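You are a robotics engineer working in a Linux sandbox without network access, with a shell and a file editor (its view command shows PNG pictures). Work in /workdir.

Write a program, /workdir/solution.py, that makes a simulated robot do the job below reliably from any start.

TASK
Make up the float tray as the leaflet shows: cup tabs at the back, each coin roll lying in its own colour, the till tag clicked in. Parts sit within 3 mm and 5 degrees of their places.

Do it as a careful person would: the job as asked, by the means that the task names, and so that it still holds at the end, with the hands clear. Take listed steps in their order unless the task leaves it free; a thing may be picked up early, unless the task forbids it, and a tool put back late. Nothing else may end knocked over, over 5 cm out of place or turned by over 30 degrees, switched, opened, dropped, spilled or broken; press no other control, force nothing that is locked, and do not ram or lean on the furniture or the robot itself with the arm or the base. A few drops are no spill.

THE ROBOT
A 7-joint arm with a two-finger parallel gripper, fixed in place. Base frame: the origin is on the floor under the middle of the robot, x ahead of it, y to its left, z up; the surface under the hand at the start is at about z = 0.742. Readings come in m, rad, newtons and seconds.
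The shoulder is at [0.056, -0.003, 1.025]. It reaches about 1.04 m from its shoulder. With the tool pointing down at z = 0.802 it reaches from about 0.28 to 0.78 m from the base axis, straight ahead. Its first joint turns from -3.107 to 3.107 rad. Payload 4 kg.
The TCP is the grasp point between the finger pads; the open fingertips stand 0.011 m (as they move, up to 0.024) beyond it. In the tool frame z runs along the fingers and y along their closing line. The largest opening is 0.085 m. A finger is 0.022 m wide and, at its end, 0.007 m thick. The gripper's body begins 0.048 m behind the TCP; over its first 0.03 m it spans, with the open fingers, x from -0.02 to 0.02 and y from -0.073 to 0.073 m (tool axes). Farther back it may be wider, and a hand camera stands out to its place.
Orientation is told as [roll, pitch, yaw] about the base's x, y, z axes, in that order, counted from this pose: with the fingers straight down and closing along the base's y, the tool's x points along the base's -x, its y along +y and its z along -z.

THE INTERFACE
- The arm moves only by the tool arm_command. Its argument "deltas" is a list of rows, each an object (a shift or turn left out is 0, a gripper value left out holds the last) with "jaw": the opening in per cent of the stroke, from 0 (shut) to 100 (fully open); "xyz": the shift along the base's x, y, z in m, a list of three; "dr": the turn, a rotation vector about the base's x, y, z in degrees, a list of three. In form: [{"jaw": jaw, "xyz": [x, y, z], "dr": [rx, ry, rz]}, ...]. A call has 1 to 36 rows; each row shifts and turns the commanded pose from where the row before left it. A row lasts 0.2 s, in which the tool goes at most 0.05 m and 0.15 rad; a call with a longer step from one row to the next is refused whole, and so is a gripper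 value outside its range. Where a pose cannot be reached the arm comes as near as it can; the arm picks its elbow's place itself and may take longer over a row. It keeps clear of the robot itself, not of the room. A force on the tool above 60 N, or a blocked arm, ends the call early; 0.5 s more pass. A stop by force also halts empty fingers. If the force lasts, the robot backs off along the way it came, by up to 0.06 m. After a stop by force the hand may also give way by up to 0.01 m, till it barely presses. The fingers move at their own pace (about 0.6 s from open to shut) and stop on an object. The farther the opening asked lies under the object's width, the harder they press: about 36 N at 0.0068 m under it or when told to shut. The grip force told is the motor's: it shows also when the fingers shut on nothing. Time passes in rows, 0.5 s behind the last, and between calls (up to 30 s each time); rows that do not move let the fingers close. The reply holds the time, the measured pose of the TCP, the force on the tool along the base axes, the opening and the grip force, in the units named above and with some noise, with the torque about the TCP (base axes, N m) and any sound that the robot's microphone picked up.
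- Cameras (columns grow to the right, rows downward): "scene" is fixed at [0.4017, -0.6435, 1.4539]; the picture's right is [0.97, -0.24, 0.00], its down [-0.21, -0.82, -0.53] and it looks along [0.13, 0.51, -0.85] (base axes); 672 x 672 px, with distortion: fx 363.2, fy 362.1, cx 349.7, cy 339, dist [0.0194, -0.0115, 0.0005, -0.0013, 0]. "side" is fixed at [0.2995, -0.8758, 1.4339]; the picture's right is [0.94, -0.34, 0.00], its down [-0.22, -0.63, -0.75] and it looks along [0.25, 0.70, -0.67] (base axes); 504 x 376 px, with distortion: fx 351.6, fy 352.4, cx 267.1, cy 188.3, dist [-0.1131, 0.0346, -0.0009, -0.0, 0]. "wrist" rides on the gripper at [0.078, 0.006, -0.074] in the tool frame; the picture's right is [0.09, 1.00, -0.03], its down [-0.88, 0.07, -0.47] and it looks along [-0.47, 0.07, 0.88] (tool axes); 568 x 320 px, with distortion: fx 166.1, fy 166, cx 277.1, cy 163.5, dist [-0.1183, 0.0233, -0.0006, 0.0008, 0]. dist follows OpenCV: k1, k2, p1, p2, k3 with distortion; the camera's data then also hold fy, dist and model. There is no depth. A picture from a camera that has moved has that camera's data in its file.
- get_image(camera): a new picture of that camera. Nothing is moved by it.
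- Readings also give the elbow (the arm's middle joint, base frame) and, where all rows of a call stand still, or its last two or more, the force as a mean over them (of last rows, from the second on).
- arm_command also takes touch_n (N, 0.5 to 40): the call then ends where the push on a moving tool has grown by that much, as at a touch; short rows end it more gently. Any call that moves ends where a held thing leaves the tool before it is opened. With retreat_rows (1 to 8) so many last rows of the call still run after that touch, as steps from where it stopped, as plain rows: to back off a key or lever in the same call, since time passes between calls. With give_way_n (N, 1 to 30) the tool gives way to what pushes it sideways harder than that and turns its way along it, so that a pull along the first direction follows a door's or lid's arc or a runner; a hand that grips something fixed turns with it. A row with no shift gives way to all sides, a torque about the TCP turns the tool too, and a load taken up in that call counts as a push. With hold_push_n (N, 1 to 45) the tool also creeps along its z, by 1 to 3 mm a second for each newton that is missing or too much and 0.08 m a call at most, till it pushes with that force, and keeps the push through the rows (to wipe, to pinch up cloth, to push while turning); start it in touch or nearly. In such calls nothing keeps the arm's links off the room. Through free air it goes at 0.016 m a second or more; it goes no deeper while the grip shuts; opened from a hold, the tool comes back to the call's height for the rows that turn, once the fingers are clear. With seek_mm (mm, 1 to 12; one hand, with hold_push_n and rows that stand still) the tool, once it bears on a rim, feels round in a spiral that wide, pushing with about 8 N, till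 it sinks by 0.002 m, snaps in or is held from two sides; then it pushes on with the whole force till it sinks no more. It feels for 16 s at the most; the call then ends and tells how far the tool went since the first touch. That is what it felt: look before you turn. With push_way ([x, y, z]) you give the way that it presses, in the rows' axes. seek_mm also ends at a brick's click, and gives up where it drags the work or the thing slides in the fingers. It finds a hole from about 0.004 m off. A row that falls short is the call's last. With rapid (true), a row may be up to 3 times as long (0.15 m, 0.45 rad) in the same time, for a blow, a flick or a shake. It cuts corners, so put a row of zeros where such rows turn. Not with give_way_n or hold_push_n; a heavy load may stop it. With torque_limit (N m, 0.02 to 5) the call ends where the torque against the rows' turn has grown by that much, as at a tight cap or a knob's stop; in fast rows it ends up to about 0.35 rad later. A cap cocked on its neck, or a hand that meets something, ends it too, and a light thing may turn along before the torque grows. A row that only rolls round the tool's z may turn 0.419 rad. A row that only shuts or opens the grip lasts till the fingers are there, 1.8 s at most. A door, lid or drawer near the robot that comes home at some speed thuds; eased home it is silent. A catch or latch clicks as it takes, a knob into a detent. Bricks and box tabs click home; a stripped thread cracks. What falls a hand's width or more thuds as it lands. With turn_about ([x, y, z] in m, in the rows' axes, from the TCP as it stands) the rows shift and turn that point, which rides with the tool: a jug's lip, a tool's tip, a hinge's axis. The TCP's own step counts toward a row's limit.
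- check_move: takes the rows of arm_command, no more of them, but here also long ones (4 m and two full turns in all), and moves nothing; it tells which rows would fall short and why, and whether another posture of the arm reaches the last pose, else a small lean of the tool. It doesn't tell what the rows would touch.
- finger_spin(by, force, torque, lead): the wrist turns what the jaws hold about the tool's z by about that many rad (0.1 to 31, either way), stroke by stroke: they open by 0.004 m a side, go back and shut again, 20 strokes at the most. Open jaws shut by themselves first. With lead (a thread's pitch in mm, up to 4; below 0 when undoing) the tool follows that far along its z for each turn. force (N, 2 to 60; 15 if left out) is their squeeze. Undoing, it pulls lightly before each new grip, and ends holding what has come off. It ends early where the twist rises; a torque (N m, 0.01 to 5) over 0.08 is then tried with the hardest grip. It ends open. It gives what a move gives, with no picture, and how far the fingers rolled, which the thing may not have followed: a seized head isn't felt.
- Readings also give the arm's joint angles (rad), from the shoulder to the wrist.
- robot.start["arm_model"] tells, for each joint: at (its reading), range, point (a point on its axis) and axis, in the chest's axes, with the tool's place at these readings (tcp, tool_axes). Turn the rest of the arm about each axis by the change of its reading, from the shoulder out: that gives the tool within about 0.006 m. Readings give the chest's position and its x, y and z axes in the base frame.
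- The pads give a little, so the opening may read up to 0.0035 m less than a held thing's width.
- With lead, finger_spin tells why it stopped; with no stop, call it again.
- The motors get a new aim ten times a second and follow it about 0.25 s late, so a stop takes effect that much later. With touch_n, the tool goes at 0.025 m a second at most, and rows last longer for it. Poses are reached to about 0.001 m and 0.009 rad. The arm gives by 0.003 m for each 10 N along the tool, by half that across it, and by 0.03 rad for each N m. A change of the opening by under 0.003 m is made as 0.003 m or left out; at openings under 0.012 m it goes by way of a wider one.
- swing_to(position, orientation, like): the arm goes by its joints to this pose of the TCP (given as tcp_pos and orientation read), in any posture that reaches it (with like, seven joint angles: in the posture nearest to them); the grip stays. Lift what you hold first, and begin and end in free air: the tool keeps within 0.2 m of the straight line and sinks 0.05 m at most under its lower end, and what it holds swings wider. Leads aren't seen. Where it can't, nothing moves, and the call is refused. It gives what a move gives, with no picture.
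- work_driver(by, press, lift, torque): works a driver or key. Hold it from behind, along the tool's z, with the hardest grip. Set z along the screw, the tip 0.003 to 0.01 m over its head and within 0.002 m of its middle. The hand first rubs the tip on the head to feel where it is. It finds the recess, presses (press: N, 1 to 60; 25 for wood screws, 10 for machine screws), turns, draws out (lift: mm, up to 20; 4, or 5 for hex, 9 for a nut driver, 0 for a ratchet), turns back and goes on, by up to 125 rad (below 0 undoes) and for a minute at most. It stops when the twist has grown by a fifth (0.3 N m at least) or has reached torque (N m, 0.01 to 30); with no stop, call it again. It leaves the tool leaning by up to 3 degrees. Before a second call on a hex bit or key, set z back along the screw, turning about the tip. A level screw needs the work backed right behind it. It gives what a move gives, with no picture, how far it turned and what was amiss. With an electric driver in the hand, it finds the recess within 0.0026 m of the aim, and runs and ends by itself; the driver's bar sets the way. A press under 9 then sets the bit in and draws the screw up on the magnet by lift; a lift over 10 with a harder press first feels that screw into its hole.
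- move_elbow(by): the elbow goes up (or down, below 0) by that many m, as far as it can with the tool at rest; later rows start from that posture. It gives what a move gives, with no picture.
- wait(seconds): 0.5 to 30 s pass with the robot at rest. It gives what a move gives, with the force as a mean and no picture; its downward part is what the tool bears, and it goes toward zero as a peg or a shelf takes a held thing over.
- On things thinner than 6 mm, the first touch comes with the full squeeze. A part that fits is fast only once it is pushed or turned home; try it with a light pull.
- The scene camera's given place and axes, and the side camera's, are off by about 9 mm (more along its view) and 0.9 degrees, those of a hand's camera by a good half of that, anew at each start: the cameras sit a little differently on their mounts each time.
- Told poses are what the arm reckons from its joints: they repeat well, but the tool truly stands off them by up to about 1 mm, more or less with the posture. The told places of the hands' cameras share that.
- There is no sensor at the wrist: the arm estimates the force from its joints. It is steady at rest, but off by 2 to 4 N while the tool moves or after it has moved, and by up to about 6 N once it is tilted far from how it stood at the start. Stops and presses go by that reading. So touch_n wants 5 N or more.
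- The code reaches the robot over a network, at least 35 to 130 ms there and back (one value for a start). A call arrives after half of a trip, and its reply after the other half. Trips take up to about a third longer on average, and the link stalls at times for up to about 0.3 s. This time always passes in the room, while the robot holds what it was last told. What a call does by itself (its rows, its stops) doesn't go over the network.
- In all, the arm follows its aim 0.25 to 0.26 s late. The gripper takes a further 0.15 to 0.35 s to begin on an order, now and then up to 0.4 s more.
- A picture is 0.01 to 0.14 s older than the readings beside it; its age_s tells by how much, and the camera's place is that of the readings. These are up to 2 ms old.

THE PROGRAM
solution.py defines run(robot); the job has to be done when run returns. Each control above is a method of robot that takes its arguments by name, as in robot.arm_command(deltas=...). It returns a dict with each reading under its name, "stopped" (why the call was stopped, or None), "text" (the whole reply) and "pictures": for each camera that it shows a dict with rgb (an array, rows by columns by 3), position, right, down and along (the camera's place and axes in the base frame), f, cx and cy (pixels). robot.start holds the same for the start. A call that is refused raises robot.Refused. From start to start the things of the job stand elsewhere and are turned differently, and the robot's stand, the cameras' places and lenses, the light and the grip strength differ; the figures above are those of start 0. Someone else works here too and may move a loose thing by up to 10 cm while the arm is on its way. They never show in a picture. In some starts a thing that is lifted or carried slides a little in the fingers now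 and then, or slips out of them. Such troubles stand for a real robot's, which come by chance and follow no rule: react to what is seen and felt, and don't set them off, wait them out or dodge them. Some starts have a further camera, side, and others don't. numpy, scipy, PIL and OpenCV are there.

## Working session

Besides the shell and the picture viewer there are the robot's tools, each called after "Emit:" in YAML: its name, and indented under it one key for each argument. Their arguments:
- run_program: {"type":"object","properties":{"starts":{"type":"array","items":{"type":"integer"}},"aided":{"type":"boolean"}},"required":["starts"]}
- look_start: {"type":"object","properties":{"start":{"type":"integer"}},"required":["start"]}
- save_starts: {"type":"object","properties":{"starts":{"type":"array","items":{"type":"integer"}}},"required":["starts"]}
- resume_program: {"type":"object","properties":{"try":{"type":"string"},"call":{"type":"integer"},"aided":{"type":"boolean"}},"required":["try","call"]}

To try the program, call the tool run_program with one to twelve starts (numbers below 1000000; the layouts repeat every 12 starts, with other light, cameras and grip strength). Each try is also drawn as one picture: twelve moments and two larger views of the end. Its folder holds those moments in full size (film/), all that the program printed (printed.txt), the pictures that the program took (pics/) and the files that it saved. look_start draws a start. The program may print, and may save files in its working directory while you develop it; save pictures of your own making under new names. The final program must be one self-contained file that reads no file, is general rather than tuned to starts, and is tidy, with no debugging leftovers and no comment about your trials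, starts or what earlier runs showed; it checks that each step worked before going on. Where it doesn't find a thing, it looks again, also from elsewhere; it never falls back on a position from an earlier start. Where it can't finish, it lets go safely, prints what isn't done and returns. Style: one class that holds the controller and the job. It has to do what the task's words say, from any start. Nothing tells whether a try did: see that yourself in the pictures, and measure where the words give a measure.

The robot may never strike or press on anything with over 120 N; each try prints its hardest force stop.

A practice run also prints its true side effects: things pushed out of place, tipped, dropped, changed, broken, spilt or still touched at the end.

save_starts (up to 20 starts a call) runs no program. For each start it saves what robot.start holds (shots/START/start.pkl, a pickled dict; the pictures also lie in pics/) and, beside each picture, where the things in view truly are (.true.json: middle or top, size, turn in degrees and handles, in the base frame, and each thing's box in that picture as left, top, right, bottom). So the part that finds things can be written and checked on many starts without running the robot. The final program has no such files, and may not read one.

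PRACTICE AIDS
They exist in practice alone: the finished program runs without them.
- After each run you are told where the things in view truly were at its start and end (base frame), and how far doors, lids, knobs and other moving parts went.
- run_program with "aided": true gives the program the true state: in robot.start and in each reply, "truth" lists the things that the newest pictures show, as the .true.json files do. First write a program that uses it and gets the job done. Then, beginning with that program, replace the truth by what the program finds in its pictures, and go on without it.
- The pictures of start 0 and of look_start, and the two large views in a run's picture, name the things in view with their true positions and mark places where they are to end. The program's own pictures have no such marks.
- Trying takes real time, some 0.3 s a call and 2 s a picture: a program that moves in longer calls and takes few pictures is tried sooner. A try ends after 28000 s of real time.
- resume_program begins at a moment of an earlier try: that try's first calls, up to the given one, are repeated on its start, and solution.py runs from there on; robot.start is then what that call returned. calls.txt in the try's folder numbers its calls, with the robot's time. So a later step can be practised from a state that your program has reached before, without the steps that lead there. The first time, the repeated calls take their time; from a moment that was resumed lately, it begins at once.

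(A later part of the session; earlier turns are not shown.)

```bash
cd /workdir && sed -n 520,1000p main.py
```

```text
        self.clicked = False
        self.carrying = None

    # ------------------------------------------------------------ moving

    def note(self, reply):
        """Takes in a move's readings; tells whether the tool got where it was sent."""
        self.reply, self.tool = reply, tool_pose(reply)
        self.clicked |= any(sound in reply["text"] for sound in ("snap", "click"))
        off = inverse(self.aim) @ self.tool
        arrived = not reply["stopped"] and np.linalg.norm(off[:3, 3]) < 0.004 and np.linalg.norm(rotvec(off)) < 0.03
        if not arrived:
            self.aim = self.tool.copy()
        if self.carrying:
            self.carrying.pose = self.tool @ self.carrying.held
            if not self.holds(self.carrying):
                self.carrying = None
                raise self.Slipped
        return arrived

    def go(self, goal, step=0.045, opening=None, **guards):
        """Moves the tool to a pose; tells whether it arrived."""
        def rows_along(poses):
            return [{"xyz": (b[:3, 3] - a[:3, 3]).tolist(), "dr": np.degrees(rotvec(b @ inverse(a))).tolist()}
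                    for a, b in zip(poses, poses[1:])]

        count = 10 * max(max(np.linalg.norm(row["xyz"]) / step, np.linalg.norm(row["dr"]) / 7.8)
                         for row in rows_along(path(self.aim, goal, np.linspace(0, 1, 11))))
        paces = np.ones(max(1, int(np.ceil(count))))
        if step > 0.02:
            paces = np.concatenate([[0.4], paces, [0.4, 0.1, 0.0]])
        poses = [self.aim] + path(self.aim, goal, np.cumsum(paces) / paces.sum())
        rows = rows_along(poses)
        if opening is not None:
            rows[0]["jaw"] = float(np.clip(opening / WIDE_OPEN * 100, 0, 100))
        for first in range(0, len(rows), 36):
            self.aim = poses[min(first + 36, len(rows))]
            if not self.note(self.robot.arm_command(deltas=rows[first:first + 36], **guards)):
                return False
        return True

    def settle(self, goal):
        """Goes to a nearby pose in free air and takes up what the arm has strayed from its aim."""
        arrived = self.go(goal, step=0.025)
        off = inverse(goal) @ self.tool
        if arrived and (np.linalg.norm(off[:3, 3]) > 0.0009 or np.linalg.norm(rotvec(off)) > 0.008):
            self.aim = self.tool.copy()
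            arrived = self.go(goal, step=0.025)
        return arrived

    def free_level(self, poses):
        """The height of the TCP at which the hand and its load pass over all that stands on the table."""
        part, level = self.carrying, self.table + 0.118
        things = self.surroundings(part) + blocks(shift(z=self.table), [slab(4, 4, -1, 0.056)])
        for pose in poses:
            while level < self.table + 0.3:
                tool = at_height(pose, level)
                load = blocks(tool @ part.held, [part.corners], self.unit) if part else []
                if gap(hand(tool, self.reply["gripper_width"]) + load, things) > 0.012:
                    break
                level += 0.004
        return level

    def travel(self, goal, opening=None, stay_high=False):
        """Rises to a free height, crosses short of the leaflet's stand, and comes down on the goal."""
        if np.linalg.norm(split_tool(goal) - split_tool(self.aim)) < 0.04:
            return self.go(goal, opening=opening)
        stops = [self.aim, goal]
        if abs(bearing(goal) - bearing(self.aim)) > 0.12:
            stops[1:1] = [pulled_in(pose, 0, 0.57) for pose in stops if distance(pose, shift(*SHOULDER)) > 0.64]
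        level = self.free_level([pose for a, b in zip(stops, stops[1:]) for pose in path(a, b, np.linspace(0, 1, 12))])
        stops = [lean_to_reach(at_height(pose, max(level, pose[2, 3]))) for pose in stops]
        if self.aim[2, 3] < level - 0.003 and not self.go(stops[0]):
            return False
        self.keep_elbow_up()
        if not all(self.go(pose, opening=opening) for pose in stops[1:]):
            return False
        return stay_high or goal[2, 3] >= level or self.go(goal, step=0.005, touch_n=15)

    def jaws(self, opening):
        self.note(self.robot.arm_command(deltas=[{"jaw": float(np.clip(opening / WIDE_OPEN * 100, 0, 100))}]))

    def keep_elbow_up(self):
        if abs(self.reply["joint angles"][2]) > 0.7 and self.tool[2, 2] < -0.9:
            with suppress(self.robot.Refused):
                self.note(self.robot.move_elbow(by=0.3))

    def take_posture(self):
        """Brings the elbow up and the camera to the far side, where the wrist can turn either way."""
        position = [0.48, 0.0, self.table + 0.28]
        with suppress(self.robot.Refused):
            self.note(self.robot.swing_to(position=position, orientation=[0, 0, np.pi], like=[0, 0.3, 0, 1.6, 0, 1.25, 0]))
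        self.go(shift(*position) @ turn(z=np.pi) @ DOWN)

    # ------------------------------------------------------------ looking

    def hand_mask(self):
        opening = round(self.reply["gripper_width"] / 2, 3) * 2
        if opening not in self.hand_masks:
            mount = self.told_mount @ self.mount_error
            rays = self.lens.rays @ mount[:3, :3].T.astype(np.float32)
            self.hand_masks[opening] = np.any([entry(mount[:3, 3], rays, np.concatenate([piece - 0.0022, piece + 0.0022]))
                                               < np.inf for piece in gripper(opening) + [slab(0.04, 0.15, -0.2, -0.048)]], 0)
        return self.hand_masks[opening]

    def look(self):
        """A picture from the hand, with its colours balanced on the table top."""
        picture = self.robot.get_image(camera="wrist")["pictures"]["wrist"]
        told = camera_pose(picture)
        view = Record(lens=self.lens, told=told, camera=told @ self.mount_error,
                      tool=told @ inverse(self.told_mount), clear=self.lens.sharp & ~self.hand_mask())
        rgb = picture["rgb"].astype(np.float32) + 0.5
        spots = np.stack([from_above(view, layer, self.table, (0.28, 0.74, -0.6, 0.5), 0.006).ravel()
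                          for layer in (*cv2.split(rgb), np.ones(rgb.shape[:2]))], 1)
        spots = spots[spots[:, 3] > 0.999, :3]
        if self.table_colour is None:
            self.table_colour = np.median(spots[spots[:, 1] >= np.percentile(spots[:, 1], 40)], 0)
        ratio = spots / self.table_colour
        spots = spots[(np.ptp(ratio, axis=1) < 0.14 * ratio[:, 1]) & (ratio[:, 1] > 0.7)]
        colour = np.median(spots, 0) if len(spots) > 150 else self.table_colour
        view.rgb = (rgb / colour * TABLE_TINT).astype(np.float32)
        view.hue, view.sat, view.val = cv2.split(cv2.cvtColor(view.rgb, cv2.COLOR_RGB2HSV))
        soft = cv2.GaussianBlur(view.rgb, (0, 0), 0.7)
        view.tint = (soft[..., ::2] - soft[..., 1:2]) / soft.mean(2, keepdims=True)
        return view

    def look_down(self, x, y, height, yaw=0.0, lean=0.3):
        """Looks from this height over a spot, the camera standing out from the hand towards yaw."""
        poses = []
        for angle in sorted(lean + np.arange(-14, 12) * 0.05, key=lambda angle: abs(angle - lean)):
            pose = turn(z=yaw + np.pi) @ turn(y=angle) @ DOWN
            pose = shift(*([x, y, self.table + height] - (pose @ self.told_mount @ self.mount_error)[:3, 3])) @ pose
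            poses.append(at_height(pose, max(pose[2, 3], self.table + 0.118)))
        easy = (pose for pose in poses if within_reach(pose) and wrist_bend(pose) > 0.25)
        self.travel(next(easy, pulled_in(poses[0], 0.40, 0.75)), None if self.carrying else WIDE_OPEN, stay_high=True)
        return self.look()

    def sight(self, view, solids, contrast, pose, ground=None, pivot=np.eye(4), hidden=np.False_):
        """Solids to be fitted in a view; the fit moves them about the pivot, which is given in their own frame."""
        before, after = inverse(view.camera) @ pose @ pivot, inverse(pivot) @ zoom(self.unit)
        return Record(view=view, solids=solids, contrast=contrast, ground=ground, hidden=hidden,
                      place=lambda x: before @ nudge(x) @ after)

    def silhouette(self, view, solids, pose):
        mask = np.zeros(view.val.shape, np.uint8)
        for solid in solids:
            pixels = outline(view.lens, [solid], inverse(view.camera) @ pose @ zoom(self.unit))[1]
            cv2.fillPoly(mask, [np.round(np.clip(pixels, -3000, 3000)).astype(np.int32)], 1)
        return mask > 0

    def scan(self, view, layers, area, cell, angles):
        """Matches layers of (image, nominal height, nominal patches) in the view as seen from above."""
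        charts = [(from_above(view, image, self.table + height * self.unit, area, cell),
                   [(*np.multiply(patch[:4], self.unit), patch[4]) for patch in patches])
                  for image, height, patches in layers]
        score, pose = match(charts, area, cell, angles)
        return score, at_height(pose, self.table)

    # ------------------------------------------------------------ the tray

    def spot_tray(self, view):
        """The tray's pose and scale from one wide view, or None."""
        _, rough = self.scan(view, [(~bare(view), 32, island(167, 303, 14, 20)), (coloured(view, "black"), 32, island(167, 303, 14, 20))],
                             WORK_AREA, 0.005, np.radians(np.arange(-90, 90, 3)))
        fits = []
        for pose in (rough, rough @ turn(z=np.pi)):
            sight = Record(view=view, solids=TRAY, contrast=-view.val ** 2, ground=bare(view),
                           place=lambda x, pose=pose: inverse(view.camera) @ pose @ nudge(x) @ zoom(self.unit * (1 + x[6])))
            x, share, _ = align([sight], [0.02, 0.02, 1e-4, 1e-4, 1e-4, 0.1, 0.1], [9, 6, 4, 2, 2])
            fits.append((share, pose @ nudge(x), self.unit * (1 + x[6])))
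        share, pose, unit = max(fits, key=lambda fit: fit[0])
        return (pose, unit) if share > 0.4 else None

    def calibrate(self):
        """Measures the tray, the kit's scale, the table's height and the camera's true seat from several sides."""
        found = next(filter(None, (self.spot_tray(self.look_down(*spot, lean=0.35)) for spot in SURVEY)), None)
        if found is None:
            return False
        self.tray, self.unit = found
        views = []
        for x, y, height, yaw, lean in [(0, 0, 0.30, 0, 0.45), (0, 0.10, 0.27, 1.5, 0.1), (0.03, 0.10, 0.21, 1.0, 0.2),
                                        (0.11, 0.04, 0.22, 0, -0.1), (0.03, -0.01, 0.21, -1.0, 0.2),
                                        (0, -0.05, 0.27, -1.6, 0.1)]:
            x, y, _ = apply(self.tray, [x, y, 0])
            views.append(self.look_down(x, y, height, np.sin(heading(self.tray)) + yaw, lean))
        sights = []
        for view in views:
            def place(x, view=view):
                return inverse(view.told @ nudge(x[7:])) @ self.tray @ nudge(x) @ zoom(self.unit * (1 + x[6]))
            sights.append(Record(view=view, solids=TRAY, contrast=-view.val ** 2, ground=bare(view), place=place))
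        spread = [0.02, 0.02, 0.02, 1e-5, 1e-5, 0.05, 0.08] + [0.005] * 3 + [0.01] * 3
        rough, _, _ = align(sights, spread, [14, 10, 6, 4, 3])
        for sight in sights:
            sight.place = lambda x, place=sight.place: place(x + rough)
        sights += [Record(view=sight.view, solids=LABELS, contrast=np.minimum(sight.view.val, 0.75) ** 2,
                          ground=coloured(sight.view, "black"), place=sight.place) for sight in sights]
        x, share, _ = align(sights, spread, [2, 2, 2])
        if share < 0.4:
            return False
        x += rough
        self.tray, self.unit, self.mount_error = self.tray @ nudge(x), self.unit * (1 + x[6]), nudge(x[7:])
        self.table, self.hand_masks = self.tray[2, 3], {}
        return True

    def tray_shift(self, view):
        """How far this view shows the tray from where it was last seen, or None if it is not near there."""
        hidden = np.False_
        for part in self.parts:
            if part.done or part is self.carrying:
                pose = self.goal_of(part) if part.done else view.tool @ part.held
                hidden = hidden | grow(self.silhouette(view, part.solids, pose), 1)
        sight = self.sight(view, TRAY, -view.val ** 2, self.tray, (view.val > 0.36) & (view.sat < 0.25), hidden=hidden)
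        x, share, hits = align([sight], [0.001, 0.001, 1e-4, 1e-5, 1e-5, 0.008], [5, 3, 2])
        return x if share > 0.3 and hits > 12 else None

    def follow_tray(self, view):
        """Corrects the tray's pose by a view from above; tells whether it is still about where it was."""
        x = self.tray_shift(view)
        if x is not None:
            trust = 1.0 if np.hypot(*x[:2]) + 0.1 * abs(x[5]) > 0.002 else 0.3
            self.tray = at_height(self.tray @ nudge(trust * x), self.table)
        return x is not None

    def refind_tray(self):
        if self.follow_tray(self.look_down(*self.tray[:2, 3], 0.33, heading(self.tray))):
            return True
        for spot in [(*self.tray[:2, 3], 0.38)] + SURVEY:
            found = self.spot_tray(self.look_down(*spot))
            if found:
                self.tray = found[0]
                if self.follow_tray(self.look_down(*self.tray[:2, 3], 0.33, heading(self.tray))):
                    return True
        return False

    def goal_of(self, part):
        return self.tray @ shift(*np.multiply(part.goal, self.unit))

    # ------------------------------------------------------------ finding parts

    def pattern(self, part, view):
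        """What the part looks like from above as it comes, as layers for scan."""
        length, width, height = part.size
        top, wood = part.seat + height, coloured(view, "wood")
        if part.kind == "divider":
            flanks = [(-45, 45, 4, 14, 0.25), (-45, 45, -14, -4, 0.25), (47, 60, -14, 14, -0.3), (-60, -47, -14, 14, -0.3)]
            ridge = cv2.morphologyEx(view.rgb[..., 2], cv2.MORPH_TOPHAT, np.ones((15, 15), np.uint8)) > 0.18
            ridge &= self.silhouette(view, [slab(260, 36, height, height + 1)], part.pose)
            line = [(-42, 42, -1.5, 1.5, 1.0), (-42, 42, 4, 8, -0.5), (-42, 42, -8, -4, -0.5)]
            return [(wood, 26, flanks), (ridge, top, line)]
        mask = coloured(view, part.colour or "wood")
        for other in self.parts:
            if other is not part and other.pose is not None:
                mask &= ~self.silhouette(view, [slab(*(other.size[:2] + 6), 0, other.size[2])], other.pose)
            if part.kind == "tag" and other.kind in ("roll", "bundle", "divider") and other.home is not None:
                mask &= ~self.silhouette(view, [other.stand * 1.1], at_height(other.home, self.table))
        if part.kind == "tag":
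            holder = [(7, 22, -30, 30, 0.5), (-22, -7, -30, 30, 0.5)]
            beside = [(*patch[:4], -0.5) for patch in island(44, 60, 8, 14)[1:]]
            return [(mask, 22, holder), (wood, 22, beside), (wood, top, [(-4, 4, -18, 18, -0.3)])]
        if part.kind == "bundle":
            ends = [(16, length / 2, -7, 7, 0.5), (-length / 2, -16, -7, 7, 0.5), (-12, 12, -7, 7, -0.4)]
            return [(mask, top, ends + island(length, width, 2, 8)[1:])]
        if part.kind == "cup":
            return [(mask & (view.sat > 0.35), 30, island(length, width, 3, 10))]
        return [(mask, top - height / 2, island(length, width, 2, 8))]

    def spot(self, part):
        """The likeliest pose of the part on which two views of the overview agree, as they do not on the leaflet."""
        best = (0.35 if part.plate else 0.25, None)
        solids = [np.maximum(solid, [-np.inf, -np.inf, part.plate * (part.size[2] - 8)]) for solid in part.solids]
        solids, looks = (solids, part.looks) if part.colour else ([part.stand - [0, 0, part.seat]], ("wood",))
        for view in self.overview:
            score, pose = self.scan(view, self.pattern(part, view), WORK_AREA, 0.003, np.radians(np.arange(-90, 90, 6)))
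            pose = pose @ shift(z=part.seat * self.unit)
            areas = [self.silhouette(each, solids, pose) & each.clear for each in self.overview]
            shares = [resembles(each, looks)[area].mean() for each, area in zip(self.overview, areas) if area.sum() > 30]
            score *= min(1.0, 0.5 + sorted(shares)[-2]) if len(shares) > 1 else 0.8
            if score > best[0]:
                best = (score, self.refine(part, [view], pose, (3, 2))[0] if part.kind == "bundle" else pose)
        self.debug = best[0]
        return best[1]

    def slot_dividers(self):
        """Expects the dividers that are still in the rack in the slots between the bundles."""
        bundles = [part.pose for part in self.parts if part.kind == "bundle" and not part.loose and part.pose is not None]
        if not bundles:
            return
        middle = np.median([pose[:3, 3] for pose in bundles], 0)
        slots = []
        for pose in sorted((pose @ shift(y=k * 35 * self.unit) for pose in bundles for k in (1, -1)),
                           key=lambda pose: abs(apply(inverse(pose), middle)[1])):
            if all(abs((inverse(other) @ pose)[1, 3]) > 0.02 for other in slots + bundles):
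                slots.append(pose @ shift(x=apply(inverse(pose), middle)[0]))
        slots = sorted(slots[:len(SLOTS)], key=lambda pose: distance(pose, self.tray))
        for part, pose in zip(self.parts, slots):
            if not part.loose:
                part.pose = pose

    def take_stock(self):
        """Notes from the overview where the parts are that have not been handled."""
        waiting = [part for part in self.parts if not part.loose]
        for part in waiting:
            part.pose = None
        for part in sorted(waiting, key=lambda part: part.kind != "cup"):
            if part.kind != "divider":
                part.pose = self.spot(part)
        self.slot_dividers()
        for part in waiting:
            part.home = part.pose if part.home is None else part.home

    def survey(self):
        """Looks over the whole table, each time from other places than the time before."""
        aside = next(self.sidesteps)
        self.overview = [self.look_down(x, y + aside, height, lean=0.35) for x, y, height in SURVEY]
        self.take_stock()

    def part_sight(self, part, view, pose, pivot=np.eye(4)):
        if part.kind == "roll" and np.linalg.norm((pose - self.goal_of(part))[:3, 3]) < 0.035:
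            pale = view.rgb.min(2)
            crest = self.silhouette(view, [slab(30, 8, part.size[2] - 1, part.size[2])], pose)
            return self.sight(view, part.solids, np.minimum(pale / np.percentile(pale[crest], 30), 1), pose, pivot=pivot)
        if part.colour:
            return self.sight(view, part.solids, purity(view, part.colour), pose, pivot=pivot)
        x, _, z = (inverse(pose) @ view.camera)[:3, 3]
        if part.kind == "tag" and abs(x) > 0.2 * z:
            label = box(4, 4.01, -16.5, 16.5, 19, 45) * [np.sign(x), 1, 1]
            return self.sight(view, [label], -np.sqrt(view.rgb[..., 0]), pose, pivot=pivot)
        top = [slab(*part.size[:2], part.size[2] - 0.5, part.size[2])]
        return self.sight(view, top, view.rgb[..., 2], pose, ~bare(view), pivot, ~grow(~bare(view), 6))

    def between_bands(self, part, view, pose):
        """A roll's pose, moved along its axis to where its two white bands show, and how plainly they do."""
        slides = np.arange(-14, 14.1, 0.2)
        spots = np.array([[[slide + end * 0.38 * part.size[0] + beside, y, part.size[2] - 0.3]
                           for end in (-1, 1) for beside in (-3, 0, 3) for y in (-3, 0, 3)] for slide in slides])
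        pixels = project(view.lens, apply(inverse(view.camera) @ pose @ zoom(self.unit), spots))
        ridges = sample(view.rgb.min(2), pixels, cv2.INTER_CUBIC).reshape(-1, 2, 3, 3).mean(3) @ [-0.5, 1, -0.5]
        plain = np.sqrt(np.maximum(ridges, 0)).mean(1) ** 2
        return pose @ shift(x=slides[plain.argmax()] * self.unit), plain.max()

    def refine(self, part, views, pose, reaches=(6, 4, 2, 2)):
        """Fits an upright part to the views: its pose and the share of its outline that was found."""
        spread = [0.001 if part.kind == "divider" else 0.006, 0.006, 0.0005, 1e-5, 1e-5, 0.1]
        x, share, hits = align([self.part_sight(part, view, pose) for view in views], spread, reaches)
        return pose @ nudge(x), share if hits > 9 else 0.0

    def inspect(self, part):
        """Looks closely where the part should stand as it came; tells whether it does, and notes its pose."""
        hint = part.pose
        if hint is None:
            return False
        for _ in range(3):
            yaw = (heading(hint) - bearing(hint) + np.pi / 2) % np.pi - np.pi / 2 + bearing(hint)
            view = self.look_down(*hint[:2, 3], 0.20, yaw)
            area = around(hint, {"bundle": 0.14, "cup": 0.11}.get(part.kind, 0.07))
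            score, pose = self.scan(view, self.pattern(part, view), area, 0.0015,
                                    np.radians(np.arange(-90, 90, 2 if part.kind == "divider" else 4)))
            self.debug = score
            if score < (0.7 if part.kind == "divider" else 0.3) or distance(pose, part.pose) > 0.05:
                return False
            off, hint = inverse(pose) @ hint, pose
            if abs(off[1, 3]) < (0.006 if part.plate else 0.015) and abs(off[0, 3]) < 0.015:
                break
        ways = [pose] if part.two_way else [pose, pose @ turn(z=np.pi)]
        pose, share = max((self.refine(part, [view], way @ shift(z=part.seat * self.unit)) for way in ways),
                          key=lambda fit: fit[1])
        if share < 0.35:
            return False
        part.pose, part.views = pose, [view]
        if part.kind == "cup":
            return self.find_tab(part)
        beside = self.silhouette(view, [part.stand], hint) & ~self.silhouette(view, part.solids, pose)
        self.debug = [score, coloured(view, "wood")[beside].mean()]
        if coloured(view, "wood")[beside].mean() < 0.25:
            return False
        part.home = pose
        return True

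    def find_tab(self, part):
        """Looks along a cup, so that a tab at its far end stands out beyond its body."""
        ways = sorted([part.pose, part.pose @ turn(z=np.pi)], key=lambda way: -np.cos(heading(way) - bearing(way)))
        for way, other, lean in ((*ways, 0.55), (*ways[::-1], 0.0)):
            view = self.look_down(*apply(way, [-0.05, 0, 0])[:2], 0.20, heading(ways[0]), lean)
            mask = coloured(view, part.colour)
            body = grow(self.silhouette(view, part.solids[:1], way), 1)
            tab = self.silhouette(view, part.solids[1:], way)
            beyond = self.silhouette(view, [part.solids[1] + [0, 0, 14]], way) & ~grow(tab, 1)
            shares = [(mask & area & ~body).sum() / max(1, (area & ~body).sum()) for area in (tab, beyond)]
            self.debug = shares
            if (tab & ~body & view.clear).any() and (shares[0] < 0.35 or shares[0] - shares[1] > 0.4):
                part.views.append(view)
                part.pose, share = self.refine(part, part.views, other if shares[0] < 0.35 else way)
                return share > 0.45
        return False

    def find(self, part):
        """Notes where the part is now, looking farther and farther afield; tells whether it was found."""
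        if not part.loose:
            if self.inspect(part):
                return True
            self.survey()
            if self.inspect(part):
                return True
            part.loose = True
        if part.pose is not None and self.locate(part, part.pose):
            return True
        self.survey()
        hints = [self.spot(part) if part.colour else None, self.goal_of(part), part.home]
        if part.pose is not None:
            hints += [shift(x, y) @ part.pose for x, y in ((-0.15, 0), (0, 0.2), (0, -0.2))]
        return any(self.locate(part, hint) for hint in hints if hint is not None)

    # ------------------------------------------------------------ finding a part that lies in any way

    def surroundings(self, part):
        """All that is known to stand on the table but this part."""
        if self.tray is None:
            return []
        things = blocks(self.tray, TRAY_WALLS, self.unit, ("black",))
        for colour, label in zip(CELLS, LABELS):
            things += blocks(self.tray, [label], self.unit, (colour, "white"))
        for other in self.parts:
            if other.stand is not None and other.home is not None:
                things += blocks(at_height(other.home, self.table), [other.stand], self.unit, ("wood",))
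            if other is not part and other.pose is not None:
                things += blocks(other.pose, other.walls, self.unit, other.looks + ("white",) * (other.kind != "cup"))
        return things

    def weigh(self, part, view, things):
        """Notes in the view how far off the known things are, and which pixels speak for the part or against it."""
        rays = self.lens.rays
        view.depth = (self.table - view.camera[2, 3]) / np.minimum(rays @ view.camera[2, :3], -0.01)
        kinds = [("table",)] + list({thing.looks for thing in things})
        owner = np.zeros(view.depth.shape, int)
        for thing in things:
            corners = box(*np.outer(thing.half, [-1, 1]).ravel())
            camera = inverse(thing.pose) @ view.camera
            flat = flatten(apply(inverse(camera), corners))
            window = np.nonzero(cv2.inRange(rays, (*flat.min(0), 1), (*flat.max(0), 1)))
            depth = entry(camera[:3, 3], rays[window] @ camera[:3, :3].T, corners)
            owner[window] = np.where(depth < view.depth[window], kinds.index(thing.looks), owner[window])
            view.depth[window] = np.minimum(depth, view.depth[window])
        matches = [grow(owner == k, 2) & resembles(view, looks) for k, looks in enumerate(kinds)]
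        explained = grow(~grow(~matches[0], 2), 2) | np.any(matches[1:], 0)
        view.own = resembles(view, part.looks)
        view.votes = np.where(view.own, np.where(explained, 0.0, 1.0), -1.0) * view.clear
        # patches too large for the part, such as the leaflet, say nothing
        patches, _ = ndimage.label(ndimage.binary_fill_holes(view.votes > 0))
        spots = rays * view.depth[..., None]
        for number, window in enumerate(ndimage.find_objects(patches), 1):
            patch = patches[window] == number
            if np.ptp(spots[window][patch], axis=0).max() > 1.2 * part.size.max() * self.unit + 0.04:
                view.votes[window][patch] = -0.1

    def votes_at(self, views, points):
        """The mean vote of the views that have a free sight of each point; a point hidden from all counts against."""
        total, count = -0.15, 0.5
        for view in views:
            seen = apply(inverse(view.camera), points)
            pixels = project(self.lens, seen)
            free = (seen[..., 2] < sample(view.depth, pixels, cv2.INTER_NEAREST) + 0.003) * sample(view.clear, pixels)
            total, count = total + free * sample(np.minimum(view.votes, 1.6 * view.votes), pixels), count + free
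        return total / count

    def propose(self, part, views, middle):
        """Poses that put the part where the votes are for it, climbed to from many random beginnings."""
        random, cell = np.random.default_rng(0), 0.003
        origin = np.array([middle[0] - 0.2, middle[1] - 0.2, self.table - 1.5 * cell])
        votes = self.votes_at(views, origin + cell * np.moveaxis(np.indices((134, 134, 46), np.float32), 0, -1))
        weight = ndimage.uniform_filter(np.maximum(votes, 0), 5).clip(0).ravel().astype(float) ** 0.7 + 1e-12
        centre = np.array([0, 0, part.size[2] / 2]) * self.unit
        inner = np.concatenate([random.dirichlet(np.full(len(solid), 1 / len(solid)), count) @ solid
                                for solid, count in zip(part.solids, (100, 25))]) * self.unit - centre
        faces = np.tile(np.concatenate([np.eye(3), -np.eye(3)]), (10, 1))
        outer = np.where(faces, faces * (part.size / 2 * self.unit + 0.007), inner[:60])
        points = np.concatenate([inner, outer])

        def merit(places, turns):
            spots = (points @ turns.as_matrix().transpose(0, 2, 1) + places[:, None] - origin) / cell
            values = ndimage.map_coordinates(votes, np.moveaxis(spots, -1, 0), order=1, cval=-1.5)
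            sideways = 1.02 - abs(turns.as_matrix()[:, 2] @ faces.T)
```

```bash
cd /workdir && sed -n 1000,1497p main.py
```

```text
            sideways = 1.02 - abs(turns.as_matrix()[:, 2] @ faces.T)
            return values[:, :len(inner)].mean(1) - np.average(np.maximum(values[:, len(inner):], 0), 1, sideways)

        def climb(turns, level=None):
            cells = np.unravel_index(random.choice(votes.size, len(turns), p=weight / weight.sum()), votes.shape)
            places = origin + cell * np.stack(cells, 1)
            places[:, 2] = level or places[:, 2]
            merits = merit(places, turns)
            for lap, stride in enumerate(np.geomspace(0.012, 0.001, 80 if level else 160)):
                if lap % 40 == 20:
                    keep = np.argsort(-merits)[:int(0.45 * len(merits))]
                    places, turns, merits = places[keep], turns[keep], merits[keep]
                steps = stride * random.normal(size=(len(merits), 6)) * (random.random((len(merits), 6)) < 0.45)
                moves, spins = turns.apply(steps[:, :3]), turns.apply(30 * steps[:, 3:])
                if level:
                    moves, spins = moves * [1, 1, 0], spins * [0, 0, 1]
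                tried = places + moves, Rotation.from_rotvec(spins) * turns
                gained = merit(*tried)
                better = gained > merits
                places[better], merits[better] = tried[0][better], gained[better]
                turns = Rotation.from_quat(np.where(better[:, None], tried[1].as_quat(), turns.as_quat()))
            return [nudge([*places[k], *turns[k].as_rotvec()]) for k in np.argsort(-merits)]

        lying, leaning = [], []
        for face in FACES[:3 if part.two_way else 6]:
            rest = self.at_rest(part, face) @ shift(*centre)
            spins = Rotation.from_rotvec(np.outer(random.uniform(-np.pi, np.pi, 250), [0, 0, 1]))
            lying.append(climb(spins * Rotation.from_matrix(rest[:3, :3]), rest[2, 3])[0])
        for pose in climb(Rotation.from_quat(random.normal(size=(1600, 4)))):
            if all(distance(pose, other) > 0.015 or abs(np.diag(inverse(other) @ pose)).min() < 0.95 for other in leaning):
                leaning.append(pose)
        flips = [np.eye(4)] + [turn(*axis) for axis in np.pi * np.eye(3)] * (not part.two_way)
        return [pose @ flip @ shift(*-centre) for pose in lying + leaning[:8 // len(flips) + 1] for flip in flips]

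    def agreement(self, part, views, pose):
        """How well the pose covers the votes for the part, and nothing else."""
        inside = area = beside = rim = 0
        for view in views:
            camera = zoom(1 / self.unit) @ inverse(pose) @ view.camera
            shape = self.silhouette(view, part.solids, pose) & view.clear
            depth = entry(camera[:3, 3], self.lens.rays[shape] @ camera[:3, :3].T, part.corners)
            halo = grow(shape, 4) & ~grow(shape, 1)
            inside, area = inside + view.votes[shape][depth < view.depth[shape] + 0.003].sum(), area + shape.sum()
            beside, rim = beside + (view.votes[halo] > 0).sum(), rim + halo.sum()
        return inside / max(area, 1) - beside / max(rim, 1)

    def at_rest(self, part, pose):
        """The pose, tipped over to lie on the table on its nearest face."""
        middle = shift(z=part.size[2] / 2 * self.unit)
        up = pose[2, :3]
        face = np.sign(up) * (abs(up) == abs(up).max())
        if part.kind == "cup":
            face = face + [0.24 * (face[2] < 0), 0, 0.08 * (face[2] == 0)]
        tipped = pose @ middle @ turn(*Rotation.align_vectors([up], [face])[0].as_rotvec()) @ inverse(middle)
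        return shift(z=self.table - apply(tipped, part.corners * self.unit)[:, 2].min()) @ tipped

    def polish(self, part, views, pose, free):
        """Fits the part's outline to the views; unless it is free, it keeps its height and tilt."""
        pivot = inverse(pose) @ shift(*apply(pose, [0, 0, part.size[2] / 2 * self.unit]))
        sights = [self.sight(view, part.solids, cv2.GaussianBlur(np.float32(view.own), (0, 0), 0.8), pose, pivot=pivot)
                  for view in views]
        slack = 1.0 if free else 1e-3
        x, _, _ = align(sights, [0.003, 0.003, 0.003 * slack, 0.08 * slack, 0.08 * slack, 0.08], [5, 3, 2])
        return pose @ pivot @ nudge(x) @ inverse(pivot)

    def right_way_up(self, part, views, pose):
        """Of the poses with the same outline, the one that suits the print, or else the most upright one."""
        pivot = shift(z=part.size[2] / 2 * self.unit)
        spins = {"roll": [np.arctan2(-pose[2, 1], pose[2, 2])], "cup": [0]}.get(part.kind, [0, np.pi])
        ways = [pose @ pivot @ turn(x=spin) @ inverse(pivot) for spin in spins]

        def printed(way):
            total = 0
            for view in views:
                x, y, _ = np.sign((inverse(way) @ view.camera)[:3, 3])
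                patch = box(4 * x, 4.1 * x, -16, 16, 29, 45) if part.kind == "tag" else box(18 * y, 60 * y, 7 * y, 7.1 * y, 5, 60)
                total += (self.silhouette(view, [patch], way) & coloured(view, part.colour or "label")).sum()
            return total

        return max(ways, key=printed if part.kind in ("bundle", "tag") else lambda way: way[2, 2])

    def recognise(self, part, views, hint):
        """The part's likeliest pose in these views, and its score. What leans on nothing has to lie on the table."""
        things = self.surroundings(part)
        for view in views:
            self.weigh(part, view, things)
        kin = [each for each in self.parts if each.looks == part.looks and each.kind == part.kind]
        seats = [self.goal_of(each) for each in kin if not each.done] + [each.home for each in kin if each.loose]
        seats = [pose for pose in seats if pose is not None and distance(pose, hint) < 0.17]
        if seats and not part.colour:
            pose, share = max((self.refine(part, views, seat, (3, 2)) for seat in seats), key=lambda fit: fit[1])
            self.debug = [share]
            if share > (0.3 if part.plate else 0.5):
                return pose, share
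        guesses = [(pose, False) for pose in seats]
        for pose in [hint] + self.propose(part, views, hint[:2, 3]):
            pose = self.right_way_up(part, views, pose)
            guesses.append((self.at_rest(part, pose), False))
            if gap(blocks(pose, [part.corners], self.unit), things) < 0.008:
                guesses.append((pose, True))
        poses = [self.polish(part, views, pose, free) for pose, free in guesses]
        scores = [self.agreement(part, views, pose) - 0.06 * free - 2 * max(0, distance(pose, hint) - 0.08)
                  for pose, (_, free) in zip(poses, guesses)]
        self.debug = np.round(scores, 2).tolist()
        return self.right_way_up(part, views, poses[np.argmax(scores)]), max(scores)

    def locate(self, part, hint):
        """Looks at a spot from several sides; tells whether the part lies thereabouts, and notes its pose."""
        for near in (0.05, 0.09):
            if part.kind == "roll" and distance(hint, self.goal_of(part)) < 0.08 and self.see_seat(part):
                return True
            views = [self.look_down(*pulled_in(shift(x, y) @ hint, 0.36, 0.68)[:2, 3], height, bearing(hint) / 2, lean)
                     for x, y, height, lean in RING]
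            if distance(hint, self.tray) < 0.15 and not self.follow_tray(views[0]):
                self.refind_tray()
            pose, score = self.recognise(part, views, hint)
            if score > 0.08 and distance(pose, hint) < near:
                part.pose = pose
                return not self.near_seat(part) or self.see_seat(part) or part.kind != "roll"
            if score < -0.3:
                break
            hint = pose
        return False

    # ------------------------------------------------------------ choosing a grip

    def usual_grips(self, part):
        """Grips by the first handle, leaning in the plane of the pads.

        The tool goes in at entry and shuts at final, both in the part's frame. Between the two, the lower finger
        raises a plate that lies aslant or flat.
        """
        point, axis, width = part.handles[0]
        width, height, depth = np.multiply([width, part.size[2], part.size[2] - point[2]], self.unit)
        up = np.copysign(1, part.pose[2, 1])
        foot = shift(y=-up * width / 2)
        swings = [swing for swing in (0, 0.4, 0.8) if swing <= part.plate * np.arcsin(min(1, abs(part.pose[2, 1])))]
        for side, lean, swing in product((0, np.pi), LEANS, swings):
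            tool = (shift(*np.multiply(point, self.unit)) @ shift(z=0.006 * abs(lean) * (part.kind != "roll"))
                    @ CLOSING[axis] @ turn(z=side) @ turn(y=lean) @ shift(z=FINGERTIP) @ DOWN)
            raised = foot @ turn(x=-up * swing) @ inverse(foot)
            for spare in (0.009 if part.kind == "roll" else 0.013, 0.005):
                opening = max(0.013, (width + spare / 2 + depth * np.sin(swing)) / np.cos(swing) + spare / 2)
                edge = apply(foot, [0, 0, height])
                under = edge - apply(raised, edge - [0, up * (opening - width - spare) / 2 * (swing > 0), 0])
                yield Record(entry=shift(*under) @ raised @ tool, final=raised @ tool, held=inverse(tool), width=width,
                             opening=opening, shut=0, effort=abs(lean) + swing ** 2 / 2 + 0.5 * (spare < 0.006))

    def other_grips(self, part):
        """Grips by the other handles, gentle and never deeper than the part's underside."""
        lowest = apply(part.pose, part.corners * self.unit)[:, 2].min() + 0.0005
        for rank, (point, axis, width) in enumerate(part.handles[1:]):
            width *= self.unit
            for side, lean in product((0, np.pi), np.radians(np.arange(0, 360, 15))):
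                tool = (part.pose @ shift(*np.multiply(point, self.unit)) @ CLOSING[axis] @ turn(z=side) @ turn(y=lean)
                        @ shift(z=fingertip(width) - 0.007) @ DOWN)
                tips = apply(tool, [[-0.011, 0, fingertip(width)], [0.011, 0, fingertip(width)]])[:, 2].min()
                tool = inverse(part.pose) @ shift(z=max(0, lowest - tips)) @ tool
                for spare in (0.013, 0.006):
                    yield Record(entry=tool, final=tool, held=inverse(tool), width=width, shut=width - 0.004,
                                 opening=np.clip(width + spare, 0.013, WIDE_OPEN), effort=0.15 * rank + 0.5 * (spare < 0.01))

    def strain(self, tool, opening, things):
        """How awkward a tool pose is; infinite if the arm cannot take it or the hand has no room there."""
        tilt = np.arccos(np.clip(-tool[2, 2], -1, 1))
        wrist = tool @ shift(z=-HAND_LENGTH)
        if tilt > 1.15 or wrist_twist(tool) > 2.85 - tilt / 2 or wrist[0, 3] > max(0.70, tool[0, 3] + 0.02):
            return np.inf
        if not (within_reach(tool) and within_reach(shift(z=0.035) @ tool) and wrist_bend(tool) < 1.9):
            return np.inf
        room = gap(hand(tool, opening), things)
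        return np.inf if room < -0.003 else tilt ** 2 + 0.1 * wrist_twist(tool) ** 2 + 400 * max(0, 0.0005 - room)

    def find_table_edge(self):
        """The table's front edge to the right of the robot, as a pose whose x runs in over the table, or None."""
        if self.table_edge is None:
            view = self.look_down(0.20, -0.48, 0.24, -1.3, 0.1)
            top = resembles(view, ("table",)) & ~grow(abs(cv2.Laplacian(cv2.blur(view.val, (3, 3)), -1)) > 0.03, 1)
            step = [(0, 20, -110, 110, 1.0), (-20, 0, -110, 110, -1.0)]
            score, pose = self.scan(view, [(top, 0, step)], (0.04, 0.36, -0.60, -0.36), 0.002, np.radians(np.arange(-30, 30, 2)))
            strip = [box(0, 50, -100, 100, -0.01, 0)]
            unlike = np.linalg.norm(view.rgb - np.median(view.rgb[self.silhouette(view, strip, pose)], 0), axis=2)
            sight = self.sight(view, strip, -np.minimum(unlike, 0.15), pose, ~top)
            x, _, hits = align([sight], [0.004, 1e-5, 1e-5, 1e-5, 1e-5, 0.02], [6, 4, 3])
            self.debug = score
            self.table_edge = pose @ nudge(x) if score > 0.25 and hits > 12 else None
        return self.table_edge

    def rests(self, part, things):
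        """Poses from which the part is easier to take: a plate jutting over the table's edge, the others upright."""
        if part.plate:
            if self.find_table_edge() is None:
                return []
            inward = shift(x=0.8 * part.size[2] * self.unit - 0.006)
            return [self.at_rest(part, self.table_edge @ inward @ turn(y=-np.pi / 2) @ turn(z=k * np.pi / 2)) for k in (1, -1)]
        homes = [each.home[:2, 3] for each in self.parts if each.kind == "cup" and each.home is not None]
        spots = [shift(*(a + b) / 2, self.table) for a, b in combinations_with_replacement(homes + [self.tray[:2, 3] - [0.15, 0]], 2)]
        spot = max(spots, key=lambda spot: min(0.1, gap(blocks(spot, [slab(0.001, 0.001, 0, 0.1)]), things))
                   - 0.2 * abs(distance(spot, shift(*SHOULDER)) - 0.56))
        faces = FACES[:1] if part.pose[2, 2] > -0.6 else FACES[1:5]
        return [self.at_rest(part, spot @ turn(z=yaw) @ face) for yaw in np.radians(np.arange(0, 360, 30)) for face in faces]

    def obstacles(self, part):
        top = shift(0.1, 0, self.table) if self.table_edge is None else self.table_edge
        return self.surroundings(part) + blocks(top, [box(0, 1, -2, 2, -0.05, 0)])

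    def plan(self, part):
        """The easiest grip, with the rest that it takes the part to if not to the tray; None if there is none."""
        things = self.obstacles(part)
        beside = things + blocks(part.pose, part.walls, self.unit)
        options = []
        for grip in self.usual_grips(part):
            effort = grip.effort + self.strain(part.pose @ grip.entry, grip.opening, beside if part.loose else things[-1:])
            if effort < min([np.inf] + [option[0] for option in options]):
                effort += self.strain(self.placing_pose(part, grip.held), grip.width, things if part.loose else things[-1:])
                options.append((effort, grip, None))
        if not any(option[0] < 1.6 + part.plate for option in options):
            grips = [(grip.effort + self.strain(part.pose @ grip.entry, grip.opening, beside), grip) for grip in self.other_grips(part)]
            for (effort, grip), rest in product(sorted(grips, key=lambda each: each[0])[:40], self.rests(part, things[:-1])):
                effort += 1.5 + self.strain(rest @ inverse(grip.held), grip.opening, things) + 0.1 * abs(heading(rest))
                options.append((effort, grip, rest))
        effort, grip, rest = min(options, key=lambda option: option[0], default=(np.inf, None, None))
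        self.debug = effort
        return Record(**vars(grip), rest=rest) if effort < np.inf else None

    # ------------------------------------------------------------ handling parts

    def holds(self, part):
        return max(0.0008, part.grip.width - 0.006) < self.reply["gripper_width"] < part.grip.width + 0.004

    def pick(self, part, grip):
        """Takes the part and notes its pose in the tool's frame; tells whether it is held."""
        depth = FINGERTIP - apply(inverse(grip.entry), part.corners * self.unit)[:, 2].min()
        back = min(depth, 0.04) + 0.012
        if not self.travel(part.pose @ grip.entry @ shift(z=-back), grip.opening):
            return False
        if not part.loose:
            view = self.look()
            (latest, share), (joint, joint_share) = (self.refine(part, views + [view], part.pose, (3, 2)) for views in ([], part.views))
            if share < 0.3 or joint_share < 0.7 * share:
                return False
            part.pose = joint
        entry, final = part.pose @ grip.entry, part.pose @ grip.final
        self.settle(entry @ shift(z=0.006 - back))
        self.go(entry, step=0.003, touch_n=7)
        if (inverse(entry) @ self.tool)[2, 3] > -0.003:
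            if not np.allclose(entry, final):
                self.go(final, step=0.004)
            part.grip, part.loose, part.done = grip, True, False
            self.jaws(grip.shut)
            if self.holds(part):
                off = inverse(self.tool) @ final
                part.held = shift(off[0, 3], 0, off[2, 3]) @ turn(y=rotvec(off)[1]) @ grip.held
                self.carrying = part
                self.go(shift(z=0.03) @ self.aim, step=0.008)
                return True
            self.jaws(grip.opening)
        self.go(self.aim @ shift(z=-back), step=0.01)
        return False

    def let_go(self, spare):
        self.carrying = None
        self.jaws(max(0.013, self.reply["gripper_width"] + spare))
        self.go(self.aim @ shift(z=-0.03), step=0.006)

    def set_down(self, part, rest):
        """Puts the held part down by feel."""
        tool = rest @ inverse(part.held)
        if self.travel(shift(z=0.025) @ tool):
            self.settle(shift(z=0.022) @ tool)
        if self.go(at_height(self.aim, tool[2, 3] - 0.001), step=0.003, touch_n=7) or (self.tool - tool)[2, 3] < 0.004:
            part.pose = at_height(part.pose, rest[2, 3])
        self.let_go(part.grip.opening - part.grip.width)

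    def measure_divider(self, part):
        """Finds the far end of the held divider against the dark tray."""
        part.held = part.held @ turn(z=np.pi * (part.held[0, 0] < 0))
        over = self.aim
        along = np.arange(20, 150, 0.25)
        for back in (0.055, 0.10, 0.015):
            self.go(over @ part.held @ shift(x=-back) @ inverse(part.held))
            view = self.look()
            to_camera = inverse(view.camera) @ view.tool @ part.held @ zoom(self.unit)
            lines = np.array([[[x, y, part.size[2]] for x in along] for y in (-0.7, 0, 0.7, -8, 8)])
            light = sample(np.where(self.lens.sharp, view.val, 1), project(self.lens, apply(to_camera, lines)))
            edge, flanks = light[:3].mean(0), light[3:].min(0)
            ends = np.flatnonzero((edge < (np.percentile(edge, 85) + np.percentile(flanks, 20)) / 2))
            if len(ends) and ends[0] > 16 and flanks[ends[0] - 16] < 0.55:
                part.held = part.held @ shift(x=(along[ends[0]] - part.size[0] / 2) * self.unit)
                break
        self.debug = part.held
        return view

    def check_hold(self, part, view):
        """Corrects the part's pose in the hand by this view."""
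        pivot = inverse(part.held) @ shift(z=FINGERTIP - 0.006)
        sight = self.part_sight(part, view, view.tool @ part.held, pivot)
        spread = [0.003, 0.0005, 0.002, 0.004, 0.04, 0.004] if part.colour else [0.0005, 0.0005, 1e-4, 1e-4, 1e-3, 0.004]
        x, share, hits = align([sight], spread, [8, 5, 3, 2])
        if share > 0.4 and hits > 15:
            part.held = part.held @ pivot @ nudge(x * [1, 0, 1, 1, 1, 1]) @ inverse(pivot)

    def placing_pose(self, part, held):
        goal = self.goal_of(part)
        ways = [goal, goal @ turn(z=np.pi)] if part.two_way else [goal]
        pose = min((way @ inverse(held) for way in ways), key=wrist_twist)
        if part.kind == "roll":
            # only the thin tips of the fingers fit between a roll and its cup
            tips = apply(pose, [[-0.011, 0, FINGERTIP], [0.011, 0, FINGERTIP]])[:, 2].min()
            pose = shift(z=self.table + CUP_RIM * self.unit - 0.004 - tips) @ pose
        return pose

    def press_home(self):
        """Presses down, harder each time, till the click is heard."""
        rest = [{"xyz": [0, 0, 0]}] * 8
        for force in (12, 25, 42):
            self.note(self.robot.arm_command(deltas=rest, hold_push_n=force, push_way=[0, 0, -1]))
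            if self.clicked:
                break
        self.note(self.robot.arm_command(deltas=rest, hold_push_n=2, push_way=[0, 0, -1]))
        self.aim = self.tool.copy()

    def lower_in(self, part, rise, aside):
        """Lowers the part by feel, taking up the arm's error on the last stretch; returns how far it fell short."""
        pose = aside @ self.placing_pose(part, part.held)
        self.settle(shift(z=rise) @ pose)
        if self.go(shift(z=0.007) @ pose, step=0.003, touch_n=7):
            if part.kind == "roll":
                view = self.look()
                part.held = inverse(view.tool) @ self.between_bands(part, view, view.tool @ part.held)[0]
                pose = aside @ self.placing_pose(part, part.held)
            if part.colour:
                self.aim = self.tool.copy()
            self.go(shift(z=0 if part.colour else -0.002) @ pose, step=0.002, touch_n=7)
        return (self.tool - pose)[2, 3]

    def place(self, part):
        """Carries the held part to the tray and sets it in; tells whether it went in, and holds on to it if not."""
        rise = {"divider": 46, "bundle": 74, "cup": 54, "roll": 36, "tag": 24}[part.kind] * self.unit
        self.travel(shift(z=rise) @ self.placing_pose(part, part.held), stay_high=True)
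        for dx, dy in [(0, 0), (0, 0), (1.5, 0), (-1.5, 0), (0, 1.5), (0, -1.5), (3.5, 0), (-3.5, 0)]:
            if part.kind == "divider":
                self.go(shift(z=rise + 0.01) @ self.placing_pose(part, part.held))
            view = self.measure_divider(part) if part.kind == "divider" else self.look()
            if part.kind != "roll":
                self.check_hold(part, view)
            if self.tray_shift(view) is None:
                self.refind_tray()
                self.travel(shift(z=rise) @ self.placing_pose(part, part.held), stay_high=True)
            self.clicked = False
            short = self.lower_in(part, rise, shift(*apply(turn(z=heading(self.aim)), [dx * MM, dy * MM, 0])))
            if short < (0.012 if part.kind == "tag" else 0.006):
                if part.kind == "tag":
                    self.press_home()
                self.let_go(0.0014 if part.kind == "roll" else 0.003)
                return True
            self.go(shift(z=rise + 0.02 - short) @ self.aim, step=0.01)
        return False

    def put_finger_on(self, top):
        """Brings the shut fingertips down on a spot till they touch; tells whether they came near it."""
        tips = min((top @ turn(z=side) @ DOWN for side in (0, np.pi)), key=wrist_twist)
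        tips[:3, :3] = lean_to_reach(shift(z=0.06) @ tips)[:3, :3]
        tool = tips @ shift(z=-FINGERTIP)
        if not self.travel(shift(z=0.02) @ tool, opening=0):
            return False
        self.settle(shift(z=0.012) @ tool)
        self.go(shift(z=-0.003) @ tool, step=0.001, touch_n=5)
        return True

    def slide(self, top, way, angle=0.0, step=0.001):
        """Moves and turns a thing under the shut fingertips."""
        if self.put_finger_on(top):
            self.go(shift(*way) @ self.aim @ turn(z=-angle), step=step, hold_push_n=5)
            self.aim = self.tool.copy()
            self.go(shift(z=0.012) @ self.aim, step=0.002)

    def drag_clear(self, part):
        """Draws a part that cannot be gripped to where it has more room and is nearer."""
        things = self.surroundings(part)
        middle = apply(part.pose, [0, 0, part.size[2] / 2 * self.unit])

        def merit(way):
            room = sum(min(0.04, gap(blocks(shift(*way * k) @ part.pose, part.walls, self.unit), things)) for k in (0.4, 1))
            return room - 0.3 * abs(distance(shift(*middle + way), shift(*SHOULDER)) - 0.55)

        way = max((apply(turn(z=angle), [0.04, 0, 0]) for angle in np.radians(np.arange(0, 360, 20))), key=merit)
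        above = apply(zoom(1 / self.unit) @ inverse(part.pose), middle + [0, 0, 0.2])
        drop = min(0.2, *(entry(above, -part.pose[2, :3], wall) * self.unit for wall in part.walls))
        self.slide(shift(*middle + [0, 0, 0.2 - drop]) @ turn(z=heading(part.pose)), way, step=0.003)

    # ------------------------------------------------------------ the job

    def misfit(self, part):
        """How far the part is shifted and turned from its place."""
        off = inverse(self.goal_of(part)) @ part.pose
        return off[:3, 3], rotvec(off @ turn(z=np.pi * (part.two_way and off[0, 0] < 0)))

    def near_seat(self, part):
        offset, angles = self.misfit(part)
        play = {"bundle": (0.025, 0.007, 0.005), "roll": (0.016, 0.012, 0.008), "tag": (0.005, 0.005, 0.012)}
        return all(abs(offset) < play.get(part.kind, 0.005)) and all(abs(angles) < (0.3 if part.kind == "roll" else 0.15))

    def see_seat(self, part):
        """Looks down on the part's place in the tray; tells whether the part shows there, and notes its pose."""
        goal = self.goal_of(part)
        view = self.look_down(*apply(goal, [0.05 if part.kind == "tag" else 0.01, 0, 0])[:2], 0.2, heading(goal))
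        self.follow_tray(view)
        pose, share = self.refine(part, [view], self.goal_of(part), (8, 5, 3, 2))
        self.debug = (inverse(self.goal_of(part)) @ pose, share)
        if part.kind == "roll":
            pose, plain = self.between_bands(part, view, pose)
            self.debug = (inverse(self.goal_of(part)) @ pose, share, plain)
            share *= plain > 0.12
        if share > 0.33:
            part.pose = pose
        return share > 0.33

    def work_on(self, part, tolerance):
        """Does the next thing that a part of known pose needs; tells whether its pose is still known afterwards."""
        offset, angles = self.misfit(part)
        top = part.pose @ shift(z=part.size[2] * self.unit)
        if self.near_seat(part):
            if part.kind == "tag" and not self.clicked and self.put_finger_on(top @ turn(z=np.pi / 2)):
                self.press_home()
            if not part.colour or (np.hypot(*offset[:2]) < tolerance and abs(angles[2]) < 30 * tolerance):
                part.done = True
                return True
            if part.kind == "roll":
                # a rolling thing goes half as far as the finger on its top
                x, y = (self.tray[:3, :2] * offset[:2]).T
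                self.slide(shift(*y / 2) @ top, -x - 2 * y, -angles[2] * (abs(angles[2]) > 0.04))
                return self.see_seat(part)
        grip, source = self.plan(part), part.pose
        if grip is None:
            part.loose = True
            self.drag_clear(part)
        elif self.pick(part, grip):
            if grip.rest is None and self.place(part):
                return (part.kind == "tag" and self.clicked) or self.see_seat(part)
            self.set_down(part, grip.rest if grip.rest is not None else self.way_back(part, source))
        return False

    def way_back(self, part, source):
        """Where a part that would not go in can be put down."""
        things = self.obstacles(part)
        rests = [part.home @ turn(z=side) for side in (0, np.pi)] if part.stand is not None and part.home is not None else self.rests(part, things[:-1])
        return min(rests, key=lambda rest: self.strain(rest @ inverse(part.held), part.grip.width, things[-1:]), default=source)

    def fit(self, part):
        known = False
        for attempt in range(12):
            if part.done or not (known or self.find(part)):
                return
            try:
                known = self.work_on(part, min(0.0017 + 0.0001 * attempt, 0.0028))
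            except self.Slipped:
                known = False

    def review(self):
        """Looks over the tray; a coloured part that no longer shows in its place counts as not done."""
        view = self.look_down(*self.tray[:2, 3], 0.33, heading(self.tray))
        if self.follow_tray(view):
            for part in self.parts:
                if part.done and part.colour:
                    top = slab(*part.size[:2], *[part.solids[0][:, 2].max()] * 2)
                    part.done = resembles(view, part.looks)[self.silhouette(view, [top], part.pose)].mean() > 0.5

    def make_up_tray(self):
        self.take_posture()
        if not (self.calibrate() or self.calibrate()):
            print("The float tray was not found.")
            return
        for kind in ("divider", "bundle", "cup", "roll", "tag"):
            if kind != "bundle":
                self.survey()
            for _ in range(2):
                cups = [part.colour for part in self.parts if part.kind == "cup" and part.done]
                waiting = [part for part in self.parts if part.kind == kind and not part.done
                           and (kind != "roll" or part.colour in cups)]
                for part in waiting:
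                    self.fit(part)
                if waiting:
                    self.review()

    def run(self):
        try:
            self.make_up_tray()
        except Exception as trouble:
            print(f"Stopped early: {trouble!r}")
            self.debug = trouble
            raise
        missing = [part.name for part in self.parts if not part.done]
        print("Not done: " + ", ".join(missing) if missing else "The float tray is made up.")


def run(robot):
    FloatTrayJob(robot).run()
```

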